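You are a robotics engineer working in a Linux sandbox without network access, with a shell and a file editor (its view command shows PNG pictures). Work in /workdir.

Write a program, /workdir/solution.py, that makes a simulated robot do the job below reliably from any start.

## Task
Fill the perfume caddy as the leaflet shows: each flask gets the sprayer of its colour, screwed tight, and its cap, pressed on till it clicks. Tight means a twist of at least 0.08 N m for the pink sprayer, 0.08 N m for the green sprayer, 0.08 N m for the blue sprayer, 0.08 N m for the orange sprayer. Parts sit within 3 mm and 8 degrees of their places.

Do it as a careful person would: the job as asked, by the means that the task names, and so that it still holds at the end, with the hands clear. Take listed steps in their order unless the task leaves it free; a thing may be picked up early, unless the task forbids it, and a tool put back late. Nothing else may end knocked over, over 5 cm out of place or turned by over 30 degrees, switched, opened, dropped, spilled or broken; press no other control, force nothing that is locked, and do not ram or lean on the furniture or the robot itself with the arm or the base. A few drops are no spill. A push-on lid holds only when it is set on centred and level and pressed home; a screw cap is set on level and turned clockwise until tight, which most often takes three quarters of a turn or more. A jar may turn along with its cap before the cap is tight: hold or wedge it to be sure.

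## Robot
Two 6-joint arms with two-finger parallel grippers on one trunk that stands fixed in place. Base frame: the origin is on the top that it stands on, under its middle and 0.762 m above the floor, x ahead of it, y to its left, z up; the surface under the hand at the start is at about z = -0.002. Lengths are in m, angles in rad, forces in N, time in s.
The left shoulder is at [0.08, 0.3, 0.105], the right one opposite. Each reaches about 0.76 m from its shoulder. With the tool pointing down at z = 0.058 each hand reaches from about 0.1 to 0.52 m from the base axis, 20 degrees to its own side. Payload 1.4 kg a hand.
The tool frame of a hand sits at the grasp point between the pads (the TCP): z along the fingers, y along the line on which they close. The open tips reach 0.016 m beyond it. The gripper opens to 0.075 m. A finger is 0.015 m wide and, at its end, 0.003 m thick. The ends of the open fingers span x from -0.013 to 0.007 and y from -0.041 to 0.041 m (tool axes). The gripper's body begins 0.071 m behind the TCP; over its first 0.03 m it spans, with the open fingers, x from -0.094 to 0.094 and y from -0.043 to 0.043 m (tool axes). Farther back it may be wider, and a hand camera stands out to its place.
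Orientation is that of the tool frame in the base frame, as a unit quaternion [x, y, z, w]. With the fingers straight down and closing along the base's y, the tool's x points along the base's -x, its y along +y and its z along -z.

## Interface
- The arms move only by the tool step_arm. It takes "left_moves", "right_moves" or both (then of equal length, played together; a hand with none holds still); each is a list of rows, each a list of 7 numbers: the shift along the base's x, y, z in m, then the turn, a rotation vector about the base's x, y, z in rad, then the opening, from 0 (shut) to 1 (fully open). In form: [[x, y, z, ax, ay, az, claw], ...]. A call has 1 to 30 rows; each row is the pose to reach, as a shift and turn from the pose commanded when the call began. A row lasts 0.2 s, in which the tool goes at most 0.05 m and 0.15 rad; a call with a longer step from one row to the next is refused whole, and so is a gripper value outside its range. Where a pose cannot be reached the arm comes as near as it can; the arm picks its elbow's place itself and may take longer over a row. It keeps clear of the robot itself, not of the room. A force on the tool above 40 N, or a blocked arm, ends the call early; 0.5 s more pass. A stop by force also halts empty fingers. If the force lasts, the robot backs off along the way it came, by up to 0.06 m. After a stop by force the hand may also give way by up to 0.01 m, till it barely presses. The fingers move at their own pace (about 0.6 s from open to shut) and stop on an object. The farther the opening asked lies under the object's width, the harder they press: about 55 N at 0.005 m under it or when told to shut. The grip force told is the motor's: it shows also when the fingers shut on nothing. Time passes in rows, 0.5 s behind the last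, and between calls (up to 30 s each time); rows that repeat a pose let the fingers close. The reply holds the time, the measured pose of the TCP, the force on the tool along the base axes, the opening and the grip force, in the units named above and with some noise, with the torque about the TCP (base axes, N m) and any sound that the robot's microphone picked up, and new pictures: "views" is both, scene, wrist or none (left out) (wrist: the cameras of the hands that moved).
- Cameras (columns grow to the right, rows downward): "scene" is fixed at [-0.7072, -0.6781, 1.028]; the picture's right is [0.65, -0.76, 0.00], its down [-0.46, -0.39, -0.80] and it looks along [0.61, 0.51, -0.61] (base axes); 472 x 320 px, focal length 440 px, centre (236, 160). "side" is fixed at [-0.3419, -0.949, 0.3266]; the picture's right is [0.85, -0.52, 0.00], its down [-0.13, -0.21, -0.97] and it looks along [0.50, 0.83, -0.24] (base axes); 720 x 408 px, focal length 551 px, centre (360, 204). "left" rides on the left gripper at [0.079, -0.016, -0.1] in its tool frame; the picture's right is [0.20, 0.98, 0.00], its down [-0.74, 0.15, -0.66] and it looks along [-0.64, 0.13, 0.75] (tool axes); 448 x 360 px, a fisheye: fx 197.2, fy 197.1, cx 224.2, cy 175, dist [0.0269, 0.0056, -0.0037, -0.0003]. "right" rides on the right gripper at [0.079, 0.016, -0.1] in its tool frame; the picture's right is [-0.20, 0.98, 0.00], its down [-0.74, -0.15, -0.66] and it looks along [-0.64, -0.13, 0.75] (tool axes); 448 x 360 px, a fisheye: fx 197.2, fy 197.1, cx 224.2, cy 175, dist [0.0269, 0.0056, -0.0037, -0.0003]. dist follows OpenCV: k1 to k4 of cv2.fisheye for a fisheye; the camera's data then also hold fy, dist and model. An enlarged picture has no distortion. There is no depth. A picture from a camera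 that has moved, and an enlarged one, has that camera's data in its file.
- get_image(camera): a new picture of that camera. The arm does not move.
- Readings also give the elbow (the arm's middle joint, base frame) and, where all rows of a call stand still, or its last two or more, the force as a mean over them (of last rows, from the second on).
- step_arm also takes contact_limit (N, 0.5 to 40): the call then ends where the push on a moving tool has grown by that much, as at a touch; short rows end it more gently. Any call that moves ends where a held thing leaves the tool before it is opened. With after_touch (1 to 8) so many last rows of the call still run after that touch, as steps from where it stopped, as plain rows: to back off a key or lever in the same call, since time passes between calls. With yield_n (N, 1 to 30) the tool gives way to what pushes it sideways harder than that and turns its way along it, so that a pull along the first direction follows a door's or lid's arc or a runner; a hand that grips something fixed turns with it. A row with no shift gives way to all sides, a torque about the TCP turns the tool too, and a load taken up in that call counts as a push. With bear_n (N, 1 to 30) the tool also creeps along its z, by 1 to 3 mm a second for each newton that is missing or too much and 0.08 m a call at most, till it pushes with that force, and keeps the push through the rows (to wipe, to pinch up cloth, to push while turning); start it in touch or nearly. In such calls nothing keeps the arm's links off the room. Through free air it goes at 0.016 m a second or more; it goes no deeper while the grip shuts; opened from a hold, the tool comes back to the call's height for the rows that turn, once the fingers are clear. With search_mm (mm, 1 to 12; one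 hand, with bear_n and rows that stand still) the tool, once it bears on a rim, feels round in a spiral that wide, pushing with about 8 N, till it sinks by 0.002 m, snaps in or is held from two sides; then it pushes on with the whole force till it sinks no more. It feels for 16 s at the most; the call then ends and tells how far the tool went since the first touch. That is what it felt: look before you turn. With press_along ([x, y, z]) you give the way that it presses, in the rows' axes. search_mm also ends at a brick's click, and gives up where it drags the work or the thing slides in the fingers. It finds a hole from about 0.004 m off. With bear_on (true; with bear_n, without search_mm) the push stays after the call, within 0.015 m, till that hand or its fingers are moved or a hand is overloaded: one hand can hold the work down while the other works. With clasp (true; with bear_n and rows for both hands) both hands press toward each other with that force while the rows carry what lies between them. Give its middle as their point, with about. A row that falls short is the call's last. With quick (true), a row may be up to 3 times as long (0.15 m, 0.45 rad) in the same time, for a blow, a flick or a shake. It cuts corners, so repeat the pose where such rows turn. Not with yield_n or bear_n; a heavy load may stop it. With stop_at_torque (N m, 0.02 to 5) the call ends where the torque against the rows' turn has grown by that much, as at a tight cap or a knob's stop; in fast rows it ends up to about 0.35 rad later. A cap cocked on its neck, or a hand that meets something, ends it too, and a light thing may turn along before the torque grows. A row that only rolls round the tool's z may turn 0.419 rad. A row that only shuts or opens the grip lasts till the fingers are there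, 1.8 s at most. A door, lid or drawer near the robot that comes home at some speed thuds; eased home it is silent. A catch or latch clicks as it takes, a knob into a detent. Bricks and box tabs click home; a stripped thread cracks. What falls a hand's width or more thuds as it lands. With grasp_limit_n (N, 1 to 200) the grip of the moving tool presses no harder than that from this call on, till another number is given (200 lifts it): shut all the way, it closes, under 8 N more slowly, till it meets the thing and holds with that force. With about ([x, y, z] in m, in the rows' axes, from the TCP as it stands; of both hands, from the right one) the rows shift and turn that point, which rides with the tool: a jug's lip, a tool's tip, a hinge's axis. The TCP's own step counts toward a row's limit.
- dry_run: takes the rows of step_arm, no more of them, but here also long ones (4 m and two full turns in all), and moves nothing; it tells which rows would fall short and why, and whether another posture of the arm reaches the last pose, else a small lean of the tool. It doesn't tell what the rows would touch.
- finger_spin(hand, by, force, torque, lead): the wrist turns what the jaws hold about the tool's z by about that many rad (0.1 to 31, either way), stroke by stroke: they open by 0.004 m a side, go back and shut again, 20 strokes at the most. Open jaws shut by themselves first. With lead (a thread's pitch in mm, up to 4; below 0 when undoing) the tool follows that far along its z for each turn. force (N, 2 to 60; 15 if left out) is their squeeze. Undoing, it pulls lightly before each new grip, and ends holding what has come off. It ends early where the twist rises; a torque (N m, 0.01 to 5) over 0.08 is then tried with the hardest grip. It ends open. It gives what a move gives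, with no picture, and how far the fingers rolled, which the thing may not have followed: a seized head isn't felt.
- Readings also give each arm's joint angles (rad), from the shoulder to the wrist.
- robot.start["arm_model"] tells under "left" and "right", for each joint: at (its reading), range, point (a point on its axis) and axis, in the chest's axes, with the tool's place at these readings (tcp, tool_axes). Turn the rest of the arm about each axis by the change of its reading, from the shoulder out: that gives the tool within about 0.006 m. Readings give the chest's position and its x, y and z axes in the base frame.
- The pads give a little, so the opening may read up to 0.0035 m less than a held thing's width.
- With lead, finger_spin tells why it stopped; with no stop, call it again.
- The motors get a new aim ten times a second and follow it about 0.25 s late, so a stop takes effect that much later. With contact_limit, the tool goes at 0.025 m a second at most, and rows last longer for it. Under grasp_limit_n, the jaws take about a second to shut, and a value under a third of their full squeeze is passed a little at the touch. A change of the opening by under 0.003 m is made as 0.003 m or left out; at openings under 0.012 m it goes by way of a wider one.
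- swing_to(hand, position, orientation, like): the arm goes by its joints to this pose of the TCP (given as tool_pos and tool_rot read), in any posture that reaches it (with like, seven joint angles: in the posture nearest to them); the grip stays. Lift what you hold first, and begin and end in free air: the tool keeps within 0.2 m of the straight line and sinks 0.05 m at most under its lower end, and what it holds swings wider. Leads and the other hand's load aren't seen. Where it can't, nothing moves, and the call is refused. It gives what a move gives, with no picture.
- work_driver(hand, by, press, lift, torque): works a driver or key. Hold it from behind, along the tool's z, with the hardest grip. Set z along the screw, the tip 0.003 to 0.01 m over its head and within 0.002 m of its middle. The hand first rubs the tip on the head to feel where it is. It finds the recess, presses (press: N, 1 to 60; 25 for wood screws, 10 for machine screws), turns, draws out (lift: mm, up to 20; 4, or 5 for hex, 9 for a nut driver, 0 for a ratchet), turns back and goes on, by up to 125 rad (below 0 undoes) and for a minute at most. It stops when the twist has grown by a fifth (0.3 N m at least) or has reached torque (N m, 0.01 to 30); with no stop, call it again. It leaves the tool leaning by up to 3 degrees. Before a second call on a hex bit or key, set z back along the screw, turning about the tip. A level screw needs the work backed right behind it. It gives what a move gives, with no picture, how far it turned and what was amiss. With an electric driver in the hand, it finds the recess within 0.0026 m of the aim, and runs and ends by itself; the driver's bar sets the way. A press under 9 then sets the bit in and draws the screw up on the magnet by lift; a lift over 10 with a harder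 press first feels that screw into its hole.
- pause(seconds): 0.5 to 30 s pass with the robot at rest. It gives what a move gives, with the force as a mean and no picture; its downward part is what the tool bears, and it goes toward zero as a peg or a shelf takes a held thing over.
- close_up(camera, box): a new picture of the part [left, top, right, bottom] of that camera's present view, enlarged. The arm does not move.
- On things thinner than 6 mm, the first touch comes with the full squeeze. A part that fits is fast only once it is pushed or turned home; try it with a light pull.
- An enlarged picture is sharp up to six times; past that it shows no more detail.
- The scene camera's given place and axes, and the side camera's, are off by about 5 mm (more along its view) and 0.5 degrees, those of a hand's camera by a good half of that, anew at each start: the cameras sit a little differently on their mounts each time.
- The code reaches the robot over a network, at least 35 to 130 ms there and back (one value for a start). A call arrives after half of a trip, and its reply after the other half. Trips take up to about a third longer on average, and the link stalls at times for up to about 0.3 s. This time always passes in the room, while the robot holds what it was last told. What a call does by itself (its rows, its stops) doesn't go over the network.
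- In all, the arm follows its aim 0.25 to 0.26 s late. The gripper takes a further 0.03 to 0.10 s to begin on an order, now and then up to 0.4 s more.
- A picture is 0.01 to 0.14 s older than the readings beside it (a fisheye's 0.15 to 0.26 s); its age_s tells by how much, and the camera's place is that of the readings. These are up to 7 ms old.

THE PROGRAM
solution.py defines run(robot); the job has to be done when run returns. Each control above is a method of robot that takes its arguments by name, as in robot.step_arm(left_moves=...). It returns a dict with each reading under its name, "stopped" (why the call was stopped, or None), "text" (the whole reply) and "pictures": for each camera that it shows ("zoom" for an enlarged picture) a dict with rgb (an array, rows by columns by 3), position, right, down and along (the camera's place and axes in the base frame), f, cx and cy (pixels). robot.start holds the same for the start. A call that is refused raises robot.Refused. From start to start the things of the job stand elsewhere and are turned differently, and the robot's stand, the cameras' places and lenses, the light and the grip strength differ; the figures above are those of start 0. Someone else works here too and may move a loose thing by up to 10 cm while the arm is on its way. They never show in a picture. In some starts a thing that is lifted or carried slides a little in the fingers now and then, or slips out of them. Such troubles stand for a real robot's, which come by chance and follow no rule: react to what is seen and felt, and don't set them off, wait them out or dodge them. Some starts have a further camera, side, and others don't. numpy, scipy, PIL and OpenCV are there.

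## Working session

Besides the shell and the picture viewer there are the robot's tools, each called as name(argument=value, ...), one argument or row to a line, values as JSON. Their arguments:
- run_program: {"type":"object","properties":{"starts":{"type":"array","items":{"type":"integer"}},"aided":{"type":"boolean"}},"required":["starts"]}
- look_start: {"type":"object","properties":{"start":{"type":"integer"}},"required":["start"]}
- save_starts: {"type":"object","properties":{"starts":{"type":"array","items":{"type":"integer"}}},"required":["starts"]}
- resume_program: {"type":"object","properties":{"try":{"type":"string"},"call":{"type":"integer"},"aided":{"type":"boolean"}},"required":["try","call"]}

Start 0 reads:
time: 0.0
left_tool_pos: [0.3056, 0.2963, 0.122]
left_tool_rot: [0.0, 1.0, -0.002, -0.005]
left_force: [0.3, -0.9, -1.1]
left_wrist_torque: [-0.01, 0.0, 0.02]
left_width: 0.075
left_finger_force: 0.1
left_joint angles: [0.01, 0.075, 0.0, 1.763, 1.314, 1.566, 0.01]
left_elbow: [0.1, 0.3, 0.3679]
right_tool_pos: [0.3968, -0.2965, 0.1201]
right_tool_rot: [0.002, 1.0, 0.002, -0.016]
right_force: [0.1, 1.0, 0.5]
right_wrist_torque: [-0.05, 0.03, -0.01]
right_width: 0.075
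right_finger_force: 0.1
right_joint angles: [0.007, 0.457, 0.0, 1.286, 1.429, 1.567, 0.012]
right_elbow: [0.1969, -0.2992, 0.3419]
chest position: [0.0001, 0.0, 0.1049]
chest axes: [[1.0, 0.0, 0.0], [0.0, 1.0, 0.0], [0.0, 0.0, 1.0]]
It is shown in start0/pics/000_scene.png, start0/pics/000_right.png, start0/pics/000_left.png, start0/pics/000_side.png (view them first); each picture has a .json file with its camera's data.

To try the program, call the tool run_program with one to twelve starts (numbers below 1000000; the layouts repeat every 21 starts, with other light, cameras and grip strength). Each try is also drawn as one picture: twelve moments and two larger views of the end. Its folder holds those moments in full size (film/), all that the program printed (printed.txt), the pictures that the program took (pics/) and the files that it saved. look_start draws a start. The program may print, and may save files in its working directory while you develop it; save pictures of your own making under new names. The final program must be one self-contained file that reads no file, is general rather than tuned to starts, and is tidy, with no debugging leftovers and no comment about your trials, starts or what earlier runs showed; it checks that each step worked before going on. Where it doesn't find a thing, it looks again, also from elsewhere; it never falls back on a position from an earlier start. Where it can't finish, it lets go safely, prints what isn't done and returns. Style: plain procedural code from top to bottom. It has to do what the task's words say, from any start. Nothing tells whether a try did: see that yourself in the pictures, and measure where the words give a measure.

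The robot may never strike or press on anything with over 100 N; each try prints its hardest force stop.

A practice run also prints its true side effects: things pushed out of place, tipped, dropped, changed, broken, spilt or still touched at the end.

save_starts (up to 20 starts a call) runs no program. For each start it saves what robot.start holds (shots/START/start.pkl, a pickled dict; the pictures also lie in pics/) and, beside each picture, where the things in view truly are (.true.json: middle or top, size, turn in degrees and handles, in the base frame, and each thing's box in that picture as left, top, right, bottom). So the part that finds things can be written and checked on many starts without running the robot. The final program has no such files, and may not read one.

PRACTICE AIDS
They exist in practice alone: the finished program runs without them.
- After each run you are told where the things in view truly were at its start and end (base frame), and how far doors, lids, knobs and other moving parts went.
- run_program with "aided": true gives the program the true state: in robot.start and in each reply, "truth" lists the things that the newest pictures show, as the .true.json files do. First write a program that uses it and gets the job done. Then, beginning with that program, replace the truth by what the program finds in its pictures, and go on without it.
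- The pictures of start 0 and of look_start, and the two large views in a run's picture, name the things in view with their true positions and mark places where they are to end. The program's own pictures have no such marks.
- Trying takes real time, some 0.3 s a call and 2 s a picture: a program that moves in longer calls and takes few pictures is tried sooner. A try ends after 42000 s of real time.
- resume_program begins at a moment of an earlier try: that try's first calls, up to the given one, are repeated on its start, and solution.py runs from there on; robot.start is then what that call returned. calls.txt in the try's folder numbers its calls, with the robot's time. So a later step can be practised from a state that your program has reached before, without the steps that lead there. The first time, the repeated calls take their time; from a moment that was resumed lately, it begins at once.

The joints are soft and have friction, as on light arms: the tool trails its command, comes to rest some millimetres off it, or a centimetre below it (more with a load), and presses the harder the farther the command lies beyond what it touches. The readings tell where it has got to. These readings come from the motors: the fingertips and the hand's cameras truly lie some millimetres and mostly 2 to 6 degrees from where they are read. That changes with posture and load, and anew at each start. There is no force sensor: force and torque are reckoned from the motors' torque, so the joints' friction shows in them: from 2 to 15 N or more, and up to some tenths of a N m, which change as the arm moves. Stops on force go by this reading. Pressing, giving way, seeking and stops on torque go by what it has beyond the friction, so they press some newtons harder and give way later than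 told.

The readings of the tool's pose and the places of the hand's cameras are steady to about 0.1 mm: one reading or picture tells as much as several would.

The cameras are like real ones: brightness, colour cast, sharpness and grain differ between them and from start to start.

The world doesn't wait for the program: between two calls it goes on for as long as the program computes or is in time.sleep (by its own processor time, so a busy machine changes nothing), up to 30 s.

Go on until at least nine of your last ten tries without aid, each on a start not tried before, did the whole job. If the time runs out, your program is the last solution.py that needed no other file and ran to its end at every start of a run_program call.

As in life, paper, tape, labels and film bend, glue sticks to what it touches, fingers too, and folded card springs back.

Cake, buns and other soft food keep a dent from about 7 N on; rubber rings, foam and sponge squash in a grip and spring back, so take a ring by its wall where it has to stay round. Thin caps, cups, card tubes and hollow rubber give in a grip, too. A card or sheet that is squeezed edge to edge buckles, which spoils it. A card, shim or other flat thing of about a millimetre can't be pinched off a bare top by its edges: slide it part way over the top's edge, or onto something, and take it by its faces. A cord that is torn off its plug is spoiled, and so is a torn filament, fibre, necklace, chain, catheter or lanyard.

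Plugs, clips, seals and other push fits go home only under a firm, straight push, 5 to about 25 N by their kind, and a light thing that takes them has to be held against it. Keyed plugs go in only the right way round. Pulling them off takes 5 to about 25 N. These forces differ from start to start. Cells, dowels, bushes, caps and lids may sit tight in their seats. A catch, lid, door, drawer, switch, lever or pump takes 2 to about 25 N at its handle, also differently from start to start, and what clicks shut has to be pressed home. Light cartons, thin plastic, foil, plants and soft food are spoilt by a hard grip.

```bash
cd /workdir; ls -laR . | head -50; cat start0/pics/*.json; nproc; free -g; python3 -c "import cv2, scipy, numpy; print(cv2.__version__, scipy.__version__, numpy.__version__)"; pip list 2>/dev/null
```

```text
.:
total 16
drwxr-xr-x  4 agent agent 4096 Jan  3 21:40 .
drwxr-xr-x 22 root  root  4096 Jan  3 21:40 ..
drwxr-xr-x  2 agent agent 4096 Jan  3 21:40 pics
drwxr-xr-x  3 agent agent 4096 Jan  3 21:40 start0

./pics:
total 8
drwxr-xr-x 2 agent agent 4096 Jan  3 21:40 .
drwxr-xr-x 4 agent agent 4096 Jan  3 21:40 ..

./start0:
total 12
drwxr-xr-x 3 agent agent 4096 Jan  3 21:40 .
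drwxr-xr-x 4 agent agent 4096 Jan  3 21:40 ..
drwxr-xr-x 2 agent agent 4096 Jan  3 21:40 pics

./start0/pics:
total 1288
drwxr-xr-x 2 agent agent   4096 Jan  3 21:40 .
drwxr-xr-x 3 agent agent   4096 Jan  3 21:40 ..
-rw-r--r-- 1 agent agent    274 Jan  1  1970 000_left.json
-rw-r--r-- 1 agent agent 250873 Jan  1  1970 000_left.png
-rw-r--r-- 1 agent agent    276 Jan  1  1970 000_right.json
-rw-r--r-- 1 agent agent 256379 Jan  1  1970 000_right.png
-rw-r--r-- 1 agent agent    199 Jan  1  1970 000_scene.json
-rw-r--r-- 1 agent agent 284365 Jan  1  1970 000_scene.png
-rw-r--r-- 1 agent agent    199 Jan  1  1970 000_side.json
-rw-r--r-- 1 agent agent 492402 Jan  1  1970 000_side.png
{"position": [0.2272, 0.2798, 0.2221], "right": [-0.2026, 0.9792, -0.0021], "down": [0.7445, 0.1554, 0.6493], "along": [0.6361, 0.13, -0.7606], "f": 197.2, "cx": 224.2, "cy": 175.0, "fy": 197.1, "dist": [0.0269, 0.0056, -0.0037, -0.0003], "model": "fisheye", "age_s": 0.229}{"position": [0.3205, -0.2803, 0.2208], "right": [0.2068, 0.9784, -0.0025], "down": [0.7571, -0.1584, 0.6338], "along": [0.6198, -0.133, -0.7734], "f": 197.2, "cx": 224.2, "cy": 175.0, "fy": 197.1, "dist": [0.0269, 0.0056, -0.0037, -0.0003], "model": "fisheye", "age_s": 0.23}{"position": [-0.7072, -0.6781, 1.028], "right": [0.6467, -0.7627, 0.0], "down": [-0.4625, -0.3922, -0.7952], "along": [0.6065, 0.5143, -0.6064], "f": 439.6, "cx": 236.0, "cy": 160.0, "age_s": 0.036}{"position": [-0.3419, -0.949, 0.3266], "right": [0.8547, -0.5192, 0.0], "down": [-0.1258, -0.2071, -0.9702], "along": [0.5037, 0.8292, -0.2424], "f": 551.2, "cx": 360.0, "cy": 204.0, "age_s": 0.028}2
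               total        used        free      shared  buff/cache   available
Mem:               3           0           3           0           0           3
Swap:              0           0           0
4.12.0 1.16.1 2.3.5
```

View /workdir/start0/pics/000_scene.png

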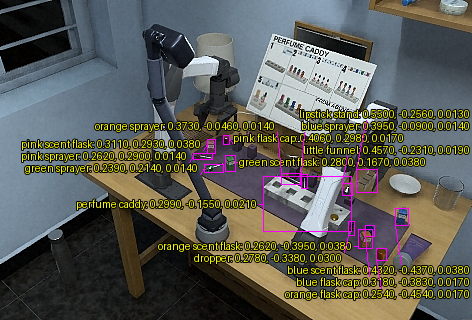

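View /workdir/start0/pics/000_right.png

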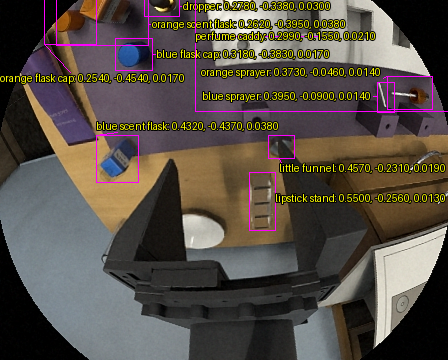

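View /workdir/start0/pics/000_left.png

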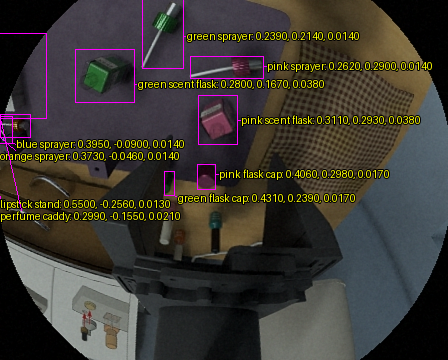

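View /workdir/start0/pics/000_side.png

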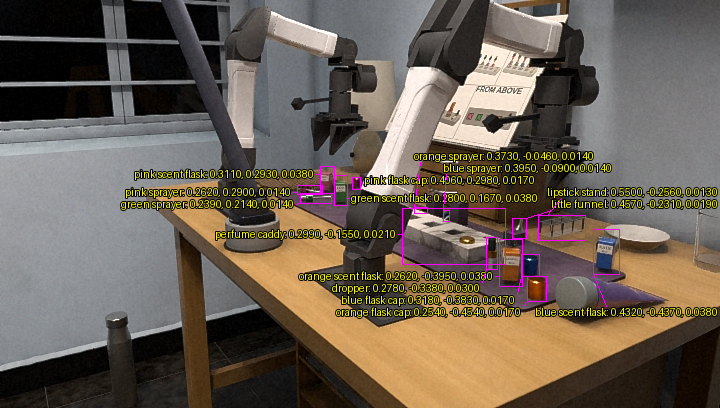

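save_starts(
  starts=[0,1,2,3,4,5,6,7,8,9,10,11,12,13,14,15,16,17,18,19],
)

```text
shots/0: start.pkl, pics/000_scene.true.json, pics/000_right.true.json, pics/000_left.true.json, pics/000_side.true.json
shots/1: start.pkl, pics/000_scene.true.json, pics/000_right.true.json, pics/000_left.true.json, pics/000_side.true.json
shots/2: start.pkl, pics/000_scene.true.json, pics/000_right.true.json, pics/000_left.true.json, pics/000_side.true.json
shots/3: start.pkl, pics/000_scene.true.json, pics/000_right.true.json, pics/000_left.true.json, pics/000_side.true.json
shots/4: start.pkl, pics/000_scene.true.json, pics/000_right.true.json, pics/000_left.true.json, pics/000_side.true.json
shots/5: start.pkl, pics/000_scene.true.json, pics/000_right.true.json, pics/000_left.true.json, pics/000_side.true.json
shots/6: start.pkl, pics/000_scene.true.json, pics/000_right.true.json, pics/000_left.true.json, pics/000_side.true.json
shots/7: start.pkl, pics/000_scene.true.json, pics/000_right.true.json, pics/000_left.true.json, pics/000_side.true.json
shots/8: start.pkl, pics/000_scene.true.json, pics/000_right.true.json, pics/000_left.true.json, pics/000_side.true.json
shots/9: start.pkl, pics/000_scene.true.json, pics/000_right.true.json, pics/000_left.true.json, pics/000_side.true.json
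shots/10: start.pkl, pics/000_scene.true.json, pics/000_right.true.json, pics/000_left.true.json, pics/000_side.true.json
shots/11: start.pkl, pics/000_scene.true.json, pics/000_right.true.json, pics/000_left.true.json, pics/000_side.true.json
shots/12: start.pkl, pics/000_scene.true.json, pics/000_right.true.json, pics/000_left.true.json, pics/000_side.true.json
shots/13: start.pkl, pics/000_scene.true.json, pics/000_right.true.json, pics/000_left.true.json, pics/000_side.true.json
shots/14: start.pkl, pics/000_scene.true.json, pics/000_right.true.json, pics/000_left.true.json, pics/000_side.true.json
shots/15: start.pkl, pics/000_scene.true.json, pics/000_right.true.json, pics/000_left.true.json, pics/000_side.true.json
shots/16: start.pkl, pics/000_scene.true.json, pics/000_right.true.json, pics/000_left.true.json, pics/000_side.true.json
start 17: the simulator could not run this start; take another
shots/18: start.pkl, pics/000_scene.true.json, pics/000_right.true.json, pics/000_left.true.json, pics/000_side.true.json
shots/19: start.pkl, pics/000_scene.true.json, pics/000_right.true.json, pics/000_left.true.json, pics/000_side.true.json
```

```bash
cd /workdir; ls -R shots | head -40; cat shots/0/pics/*scene.true.json
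```

```text
shots:
0
1
10
11
12
13
14
15
16
18
19
2
3
4
5
6
7
8
9

shots/0:
pics
start.pkl

shots/0/pics:
000_left.json
000_left.png
000_left.true.json
000_right.json
000_right.png
000_right.true.json
000_scene.json
000_scene.png
000_scene.true.json
000_side.json
000_side.png
000_side.true.json

shots/1:
{"time_s": 0.0, "things": [{"name": "pink scent flask", "centre": [0.311, 0.293, 0.038], "size": [0.028, 0.028, 0.068], "yaw": 40.0, "tilt": 0, "foot_top_z": [0.004, 0.072], "box": [207, 139, 215, 153]}, {"name": "green scent flask", "centre": [0.28, 0.167, 0.038], "size": [0.028, 0.028, 0.068], "yaw": -23.0, "tilt": 0, "foot_top_z": [0.004, 0.072], "box": [225, 155, 235, 171]}, {"name": "blue scent flask", "centre": [0.432, -0.437, 0.038], "size": [0.028, 0.028, 0.068], "yaw": -158.0, "tilt": 0, "foot_top_z": [0.004, 0.072], "box": [395, 208, 408, 225]}, {"name": "orange scent flask", "centre": [0.262, -0.395, 0.038], "size": [0.028, 0.028, 0.068], "yaw": -132.0, "tilt": 0, "foot_top_z": [0.004, 0.072], "box": [358, 229, 372, 248]}, {"name": "little funnel", "centre": [0.457, -0.231, 0.019], "size": [0.033, 0.033, 0.036], "yaw": 124.0, "tilt": 15, "foot_top_z": [-0.004, 0.043], "box": [342, 183, 352, 195]}, {"name": "dropper", "centre": [0.278, -0.338, 0.03], "size": [0.017, 0.017, 0.053], "yaw": -47.0, "tilt": 0, "foot_top_z": [0.004, 0.057], "box": [348, 221, 354, 235]}, {"name": "pink sprayer", "centre": [0.262, 0.29, 0.014], "size": [0.022, 0.021, 0.076], "yaw": -156.0, "tilt": 90, "foot_top_z": [0.004, 0.025], "box": [193, 153, 212, 159]}, {"name": "pink flask cap", "centre": [0.406, 0.298, 0.017], "size": [0.025, 0.024, 0.028], "yaw": 74.0, "tilt": 0, "foot_top_z": [0.004, 0.031], "box": [223, 135, 229, 144]}, {"name": "green sprayer", "centre": [0.239, 0.214, 0.014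], "size": [0.022, 0.021, 0.076], "yaw": -109.0, "tilt": 90, "foot_top_z": [0.004, 0.025], "box": [204, 164, 223, 172]}, {"name": "green flask cap", "centre": [0.431, 0.239, 0.017], "size": [0.025, 0.024, 0.028], "yaw": -92.0, "tilt": 0, "foot_top_z": [0.004, 0.031]}, {"name": "blue sprayer", "centre": [0.395, -0.09, 0.014], "size": [0.022, 0.021, 0.076], "yaw": 123.0, "tilt": 90, "foot_top_z": [0.004, 0.025], "box": [301, 174, 307, 188]}, {"name": "blue flask cap", "centre": [0.318, -0.383, 0.017], "size": [0.025, 0.024, 0.028], "yaw": -69.0, "tilt": 0, "foot_top_z": [0.004, 0.031], "box": [365, 225, 374, 236]}, {"name": "orange sprayer", "centre": [0.373, -0.046, 0.014], "size": [0.022, 0.021, 0.076], "yaw": -178.0, "tilt": 90, "foot_top_z": [0.004, 0.025], "box": [281, 173, 300, 184]}, {"name": "orange flask cap", "centre": [0.254, -0.454, 0.017], "size": [0.025, 0.024, 0.028], "yaw": -147.0, "tilt": 0, "foot_top_z": [0.004, 0.031], "box": [376, 248, 386, 260]}, {"name": "lipstick stand", "centre": [0.55, -0.256, 0.013], "size": [0.032, 0.098, 0.03], "yaw": 91.0, "tilt": 0, "foot_top_z": [-0.002, 0.028], "box": [356, 169, 377, 192]}, {"name": "perfume caddy", "centre": [0.299, -0.155, 0.021], "size": [0.295, 0.086, 0.035], "yaw": -89.0, "tilt": 0, "foot_top_z": [0.004, 0.039], "box": [263, 176, 351, 231]}]}
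```

```bash
cd /workdir; python3 -c "
import pickle,json
s=pickle.load(open('shots/0/start.pkl','rb'))
for k,v in s.items():
    if k=='pictures':
        for c,p in v.items(): print(c,{a:(b.shape if a=='rgb' else b) for a,b in p.items()})
    else: print(k,v)
"
for c in left right side; do python3 -c "
import json
for t in json.load(open('shots/0/pics/000_$c.true.json'))['things']: print(t)
"; echo; done
python3 -c "
import cv2
a=cv2.imread('shots/0/pics/000_scene.png'); cv2.imwrite('/tmp/a.png',cv2.resize(a,None,fx=3,fy=3,interpolation=cv2.INTER_CUBIC))
a=cv2.imread('shots/0/pics/000_side.png'); cv2.imwrite('/tmp/b.png',cv2.resize(a,None,fx=2,fy=2,interpolation=cv2.INTER_CUBIC))
"
```

```text
stopped None
text time: 0.0
left_tool_pos: [0.3056, 0.2963, 0.122]
left_tool_rot: [0.0, 1.0, -0.002, -0.005]
left_force: [0.3, -0.9, -1.1]
left_wrist_torque: [-0.01, 0.0, 0.02]
left_width: 0.075
left_finger_force: 0.1
left_joint angles: [0.01, 0.075, 0.0, 1.763, 1.314, 1.566, 0.01]
left_elbow: [0.1, 0.3, 0.3679]
right_tool_pos: [0.3968, -0.2965, 0.1201]
right_tool_rot: [0.002, 1.0, 0.002, -0.016]
right_force: [0.1, 1.0, 0.5]
right_wrist_torque: [-0.05, 0.03, -0.01]
right_width: 0.075
right_finger_force: 0.1
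right_joint angles: [0.007, 0.457, 0.0, 1.286, 1.429, 1.567, 0.012]
right_elbow: [0.1969, -0.2992, 0.3419]
chest position: [0.0001, 0.0, 0.1049]
chest axes: [[1.0, 0.0, 0.0], [0.0, 1.0, 0.0], [0.0, 0.0, 1.0]]
time 0.0
left_tool_pos [0.3056, 0.2963, 0.122]
left_tool_rot [0.0, 1.0, -0.002, -0.005]
left_force [0.3, -0.9, -1.1]
left_wrist_torque [-0.01, 0.0, 0.02]
left_width 0.075
left_finger_force 0.1
left_joint angles [0.01, 0.075, 0.0, 1.763, 1.314, 1.566, 0.01]
left_elbow [0.1, 0.3, 0.3679]
right_tool_pos [0.3968, -0.2965, 0.1201]
right_tool_rot [0.002, 1.0, 0.002, -0.016]
right_force [0.1, 1.0, 0.5]
right_wrist_torque [-0.05, 0.03, -0.01]
right_width 0.075
right_finger_force 0.1
right_joint angles [0.007, 0.457, 0.0, 1.286, 1.429, 1.567, 0.012]
right_elbow [0.1969, -0.2992, 0.3419]
chest position [0.0001, 0.0, 0.1049]
chest axes [[1.0, 0.0, 0.0], [0.0, 1.0, 0.0], [0.0, 0.0, 1.0]]
scene {'position': array([-0.7072, -0.6781,  1.028 ]), 'right': array([ 0.6467, -0.7627,  0.    ]), 'down': array([-0.4625, -0.3922, -0.7952]), 'along': array([ 0.6065,  0.5143, -0.6064]), 'f': 439.6, 'cx': 236.0, 'cy': 160.0, 'age_s': 0.036, 'rgb': (320, 472, 3)}
right {'position': array([ 0.3205, -0.2803,  0.2208]), 'right': array([ 0.2068,  0.9784, -0.0025]), 'down': array([ 0.7571, -0.1584,  0.6338]), 'along': array([ 0.6198, -0.133 , -0.7734]), 'f': 197.2, 'cx': 224.2, 'cy': 175.0, 'fy': 197.1, 'dist': array([ 0.0269,  0.0056, -0.0037, -0.0003]), 'model': 'fisheye', 'age_s': 0.23, 'rgb': (360, 448, 3)}
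left {'position': array([0.2272, 0.2798, 0.2221]), 'right': array([-0.2026,  0.9792, -0.0021]), 'down': array([0.7445, 0.1554, 0.6493]), 'along': array([ 0.6361,  0.13  , -0.7606]), 'f': 197.2, 'cx': 224.2, 'cy': 175.0, 'fy': 197.1, 'dist': array([ 0.0269,  0.0056, -0.0037, -0.0003]), 'model': 'fisheye', 'age_s': 0.229, 'rgb': (360, 448, 3)}
side {'position': array([-0.3419, -0.949 ,  0.3266]), 'right': array([ 0.8547, -0.5192,  0.    ]), 'down': array([-0.1258, -0.2071, -0.9702]), 'along': array([ 0.5037,  0.8292, -0.2424]), 'f': 551.2, 'cx': 360.0, 'cy': 204.0, 'age_s': 0.028, 'rgb': (408, 720, 3)}
arm_model {'left': {'at': [0.00977, 0.07505, 0.0, 1.76208, 1.31423, 1.56643, 0.0096], 'range': [[-2.58309, 3.01942], [-1.53589, 2.05949], [0.0, 0.0], [0.03491, 3.05433], [-1.53589, 1.53589], [0.03491, 3.10669], [-2.05949, 2.05949]], 'point': [[0.06, 0.3, -0.0409], [0.08, 0.2998, 0.0], [0.08, 0.2998, 0.0], [0.0998, 0.2996, 0.2633], [0.3519, 0.2971, 0.2567], [0.3907, 0.2968, 0.1823], [0.3509, 0.297, 0.1474]], 'axis': [[0.0, 0.0, -1.0], [0.0098, 1.0, 0.0], [0.0, 0.0, 0.0], [0.0098, 1.0, 0.0], [0.0098, 1.0, 0.0], [0.9999, -0.0098, -0.0097], [0.0097, 0.0043, 0.9999]], 'slides': [False, False, False, False, False, False, False], 'tcp': [0.3056, 0.2964, 0.0169], 'tool_axes': [[-1.0, 0.0002, 0.0097], [0.0002, 1.0, -0.0043], [-0.0097, -0.0043, -0.9999]]}, 'right': {'at': [0.00733, 0.45728, 0.0, 1.28613, 1.42873, 1.56713, 0.01134], 'range': [[-2.58309, 3.01942], [-1.53589, 2.05949], [0.0, 0.0], [0.03491, 3.05433], [-1.53589, 1.53589], [0.03491, 3.10669], [-2.05949, 2.05949]], 'point': [[0.06, -0.3, -0.0409], [0.08, -0.2998, 0.0], [0.08, -0.2998, 0.0], [0.1966, -0.299, 0.2369], [0.4482, -0.2971, 0.2539], [0.4854, -0.2969, 0.1788], [0.4449, -0.2971, 0.1447]], 'axis': [[0.0, 0.0, 1.0], [-0.0073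, 1.0, 0.0], [0.0, 0.0, 0.0], [-0.0073, 1.0, 0.0], [-0.0073, 1.0, 0.0], [-0.9995, -0.0073, 0.0305], [-0.0306, 0.0034, -0.9995]], 'slides': [False, False, False, False, False, False, False], 'tcp': [0.3969, -0.2964, 0.0151], 'tool_axes': [[-0.9995, 0.0041, 0.0306], [0.0042, 1.0, 0.0033], [-0.0306, 0.0034, -0.9995]]}}
{'name': 'pink scent flask', 'centre': [0.311, 0.293, 0.038], 'size': [0.028, 0.028, 0.068], 'yaw': 40.0, 'tilt': 0, 'foot_top_z': [0.004, 0.072], 'box': [198, 95, 237, 144]}
{'name': 'green scent flask', 'centre': [0.28, 0.167, 0.038], 'size': [0.028, 0.028, 0.068], 'yaw': -23.0, 'tilt': 0, 'foot_top_z': [0.004, 0.072], 'box': [75, 49, 134, 102]}
{'name': 'blue scent flask', 'centre': [0.432, -0.437, 0.038], 'size': [0.028, 0.028, 0.068], 'yaw': -158.0, 'tilt': 0, 'foot_top_z': [0.004, 0.072]}
{'name': 'orange scent flask', 'centre': [0.262, -0.395, 0.038], 'size': [0.028, 0.028, 0.068], 'yaw': -132.0, 'tilt': 0, 'foot_top_z': [0.004, 0.072]}
{'name': 'little funnel', 'centre': [0.457, -0.231, 0.019], 'size': [0.033, 0.033, 0.036], 'yaw': 124.0, 'tilt': 15, 'foot_top_z': [-0.004, 0.043]}
{'name': 'dropper', 'centre': [0.278, -0.338, 0.03], 'size': [0.017, 0.017, 0.053], 'yaw': -47.0, 'tilt': 0, 'foot_top_z': [0.004, 0.057]}
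{'name': 'pink sprayer', 'centre': [0.262, 0.29, 0.014], 'size': [0.022, 0.021, 0.076], 'yaw': -156.0, 'tilt': 90, 'foot_top_z': [0.004, 0.025], 'box': [190, 56, 263, 78]}
{'name': 'pink flask cap', 'centre': [0.406, 0.298, 0.017], 'size': [0.025, 0.024, 0.028], 'yaw': 74.0, 'tilt': 0, 'foot_top_z': [0.004, 0.031], 'box': [197, 164, 215, 189]}
{'name': 'green sprayer', 'centre': [0.239, 0.214, 0.014], 'size': [0.022, 0.021, 0.076], 'yaw': -109.0, 'tilt': 90, 'foot_top_z': [0.004, 0.025], 'box': [142, -1, 183, 68]}
{'name': 'green flask cap', 'centre': [0.431, 0.239, 0.017], 'size': [0.025, 0.024, 0.028], 'yaw': -92.0, 'tilt': 0, 'foot_top_z': [0.004, 0.031], 'box': [164, 171, 174, 195]}
{'name': 'blue sprayer', 'centre': [0.395, -0.09, 0.014], 'size': [0.022, 0.021, 0.076], 'yaw': 123.0, 'tilt': 90, 'foot_top_z': [0.004, 0.025], 'box': [-6, 116, 12, 143]}
{'name': 'blue flask cap', 'centre': [0.318, -0.383, 0.017], 'size': [0.025, 0.024, 0.028], 'yaw': -69.0, 'tilt': 0, 'foot_top_z': [0.004, 0.031]}
{'name': 'orange sprayer', 'centre': [0.373, -0.046, 0.014], 'size': [0.022, 0.021, 0.076], 'yaw': -178.0, 'tilt': 90, 'foot_top_z': [0.004, 0.025], 'box': [0, 114, 30, 137]}
{'name': 'orange flask cap', 'centre': [0.254, -0.454, 0.017], 'size': [0.025, 0.024, 0.028], 'yaw': -147.0, 'tilt': 0, 'foot_top_z': [0.004, 0.031]}
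{'name': 'lipstick stand', 'centre': [0.55, -0.256, 0.013], 'size': [0.032, 0.098, 0.03], 'yaw': 91.0, 'tilt': 0, 'foot_top_z': [-0.002, 0.028], 'box': [-7, 169, -4, 178]}
{'name': 'perfume caddy', 'centre': [0.299, -0.155, 0.021], 'size': [0.295, 0.086, 0.035], 'yaw': -89.0, 'tilt': 0, 'foot_top_z': [0.004, 0.039], 'box': [-3, 33, 46, 118]}

{'name': 'pink scent flask', 'centre': [0.311, 0.293, 0.038], 'size': [0.028, 0.028, 0.068], 'yaw': 40.0, 'tilt': 0, 'foot_top_z': [0.004, 0.072]}
{'name': 'green scent flask', 'centre': [0.28, 0.167, 0.038], 'size': [0.028, 0.028, 0.068], 'yaw': -23.0, 'tilt': 0, 'foot_top_z': [0.004, 0.072]}
{'name': 'blue scent flask', 'centre': [0.432, -0.437, 0.038], 'size': [0.028, 0.028, 0.068], 'yaw': -158.0, 'tilt': 0, 'foot_top_z': [0.004, 0.072], 'box': [96, 135, 138, 182]}
{'name': 'orange scent flask', 'centre': [0.262, -0.395, 0.038], 'size': [0.028, 0.028, 0.068], 'yaw': -132.0, 'tilt': 0, 'foot_top_z': [0.004, 0.072], 'box': [56, -34, 148, 45]}
{'name': 'little funnel', 'centre': [0.457, -0.231, 0.019], 'size': [0.033, 0.033, 0.036], 'yaw': 124.0, 'tilt': 15, 'foot_top_z': [-0.004, 0.043], 'box': [268, 135, 294, 158]}
{'name': 'dropper', 'centre': [0.278, -0.338, 0.03], 'size': [0.017, 0.017, 0.053], 'yaw': -47.0, 'tilt': 0, 'foot_top_z': [0.004, 0.057], 'box': [144, -12, 179, 16]}
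{'name': 'pink sprayer', 'centre': [0.262, 0.29, 0.014], 'size': [0.022, 0.021, 0.076], 'yaw': -156.0, 'tilt': 90, 'foot_top_z': [0.004, 0.025]}
{'name': 'pink flask cap', 'centre': [0.406, 0.298, 0.017], 'size': [0.025, 0.024, 0.028], 'yaw': 74.0, 'tilt': 0, 'foot_top_z': [0.004, 0.031]}
{'name': 'green sprayer', 'centre': [0.239, 0.214, 0.014], 'size': [0.022, 0.021, 0.076], 'yaw': -109.0, 'tilt': 90, 'foot_top_z': [0.004, 0.025]}
{'name': 'green flask cap', 'centre': [0.431, 0.239, 0.017], 'size': [0.025, 0.024, 0.028], 'yaw': -92.0, 'tilt': 0, 'foot_top_z': [0.004, 0.031]}
{'name': 'blue sprayer', 'centre': [0.395, -0.09, 0.014], 'size': [0.022, 0.021, 0.076], 'yaw': 123.0, 'tilt': 90, 'foot_top_z': [0.004, 0.025], 'box': [377, 82, 394, 112]}
{'name': 'blue flask cap', 'centre': [0.318, -0.383, 0.017], 'size': [0.025, 0.024, 0.028], 'yaw': -69.0, 'tilt': 0, 'foot_top_z': [0.004, 0.031], 'box': [115, 38, 152, 70]}
{'name': 'orange sprayer', 'centre': [0.373, -0.046, 0.014], 'size': [0.022, 0.021, 0.076], 'yaw': -178.0, 'tilt': 90, 'foot_top_z': [0.004, 0.025], 'box': [387, 76, 432, 109]}
{'name': 'orange flask cap', 'centre': [0.254, -0.454, 0.017], 'size': [0.025, 0.024, 0.028], 'yaw': -147.0, 'tilt': 0, 'foot_top_z': [0.004, 0.031], 'box': [44, -4, 96, 44]}
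{'name': 'lipstick stand', 'centre': [0.55, -0.256, 0.013], 'size': [0.032, 0.098, 0.03], 'yaw': 91.0, 'tilt': 0, 'foot_top_z': [-0.002, 0.028], 'box': [249, 172, 275, 230]}
{'name': 'perfume caddy', 'centre': [0.299, -0.155, 0.021], 'size': [0.295, 0.086, 0.035], 'yaw': -89.0, 'tilt': 0, 'foot_top_z': [0.004, 0.039], 'box': [195, -51, 450, 111]}

{'name': 'pink scent flask', 'centre': [0.311, 0.293, 0.038], 'size': [0.028, 0.028, 0.068], 'yaw': 40.0, 'tilt': 0, 'foot_top_z': [0.004, 0.072], 'box': [320, 166, 334, 193]}
{'name': 'green scent flask', 'centre': [0.28, 0.167, 0.038], 'size': [0.028, 0.028, 0.068], 'yaw': -23.0, 'tilt': 0, 'foot_top_z': [0.004, 0.072], 'box': [334, 175, 347, 205]}
{'name': 'blue scent flask', 'centre': [0.432, -0.437, 0.038], 'size': [0.028, 0.028, 0.068], 'yaw': -158.0, 'tilt': 0, 'foot_top_z': [0.004, 0.072], 'box': [593, 229, 619, 274]}
{'name': 'orange scent flask', 'centre': [0.262, -0.395, 0.038], 'size': [0.028, 0.028, 0.068], 'yaw': -132.0, 'tilt': 0, 'foot_top_z': [0.004, 0.072], 'box': [499, 239, 522, 286]}
{'name': 'little funnel', 'centre': [0.457, -0.231, 0.019], 'size': [0.033, 0.033, 0.036], 'yaw': 124.0, 'tilt': 15, 'foot_top_z': [-0.004, 0.043], 'box': [512, 218, 526, 238]}
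{'name': 'dropper', 'centre': [0.278, -0.338, 0.03], 'size': [0.017, 0.017, 0.053], 'yaw': -47.0, 'tilt': 0, 'foot_top_z': [0.004, 0.057], 'box': [486, 237, 497, 269]}
{'name': 'pink sprayer', 'centre': [0.262, 0.29, 0.014], 'size': [0.022, 0.021, 0.076], 'yaw': -156.0, 'tilt': 90, 'foot_top_z': [0.004, 0.025], 'box': [297, 185, 322, 194]}
{'name': 'pink flask cap', 'centre': [0.406, 0.298, 0.017], 'size': [0.025, 0.024, 0.028], 'yaw': 74.0, 'tilt': 0, 'foot_top_z': [0.004, 0.031], 'box': [352, 177, 360, 189]}
{'name': 'green sprayer', 'centre': [0.239, 0.214, 0.014], 'size': [0.022, 0.021, 0.076], 'yaw': -109.0, 'tilt': 90, 'foot_top_z': [0.004, 0.025], 'box': [300, 193, 331, 203]}
{'name': 'green flask cap', 'centre': [0.431, 0.239, 0.017], 'size': [0.025, 0.024, 0.028], 'yaw': -92.0, 'tilt': 0, 'foot_top_z': [0.004, 0.031]}
{'name': 'blue sprayer', 'centre': [0.395, -0.09, 0.014], 'size': [0.022, 0.021, 0.076], 'yaw': 123.0, 'tilt': 90, 'foot_top_z': [0.004, 0.025], 'box': [443, 210, 449, 221]}
{'name': 'blue flask cap', 'centre': [0.318, -0.383, 0.017], 'size': [0.025, 0.024, 0.028], 'yaw': -69.0, 'tilt': 0, 'foot_top_z': [0.004, 0.031], 'box': [521, 254, 539, 276]}
{'name': 'orange sprayer', 'centre': [0.373, -0.046, 0.014], 'size': [0.022, 0.021, 0.076], 'yaw': -178.0, 'tilt': 90, 'foot_top_z': [0.004, 0.025], 'box': [414, 207, 427, 213]}
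{'name': 'orange flask cap', 'centre': [0.254, -0.454, 0.017], 'size': [0.025, 0.024, 0.028], 'yaw': -147.0, 'tilt': 0, 'foot_top_z': [0.004, 0.031], 'box': [527, 276, 546, 301]}
{'name': 'lipstick stand', 'centre': [0.55, -0.256, 0.013], 'size': [0.032, 0.098, 0.03], 'yaw': 91.0, 'tilt': 0, 'foot_top_z': [-0.002, 0.028], 'box': [538, 215, 585, 240]}
{'name': 'perfume caddy', 'centre': [0.299, -0.155, 0.021], 'size': [0.295, 0.086, 0.035], 'yaw': -89.0, 'tilt': 0, 'foot_top_z': [0.004, 0.039], 'box': [402, 208, 505, 264]}
```

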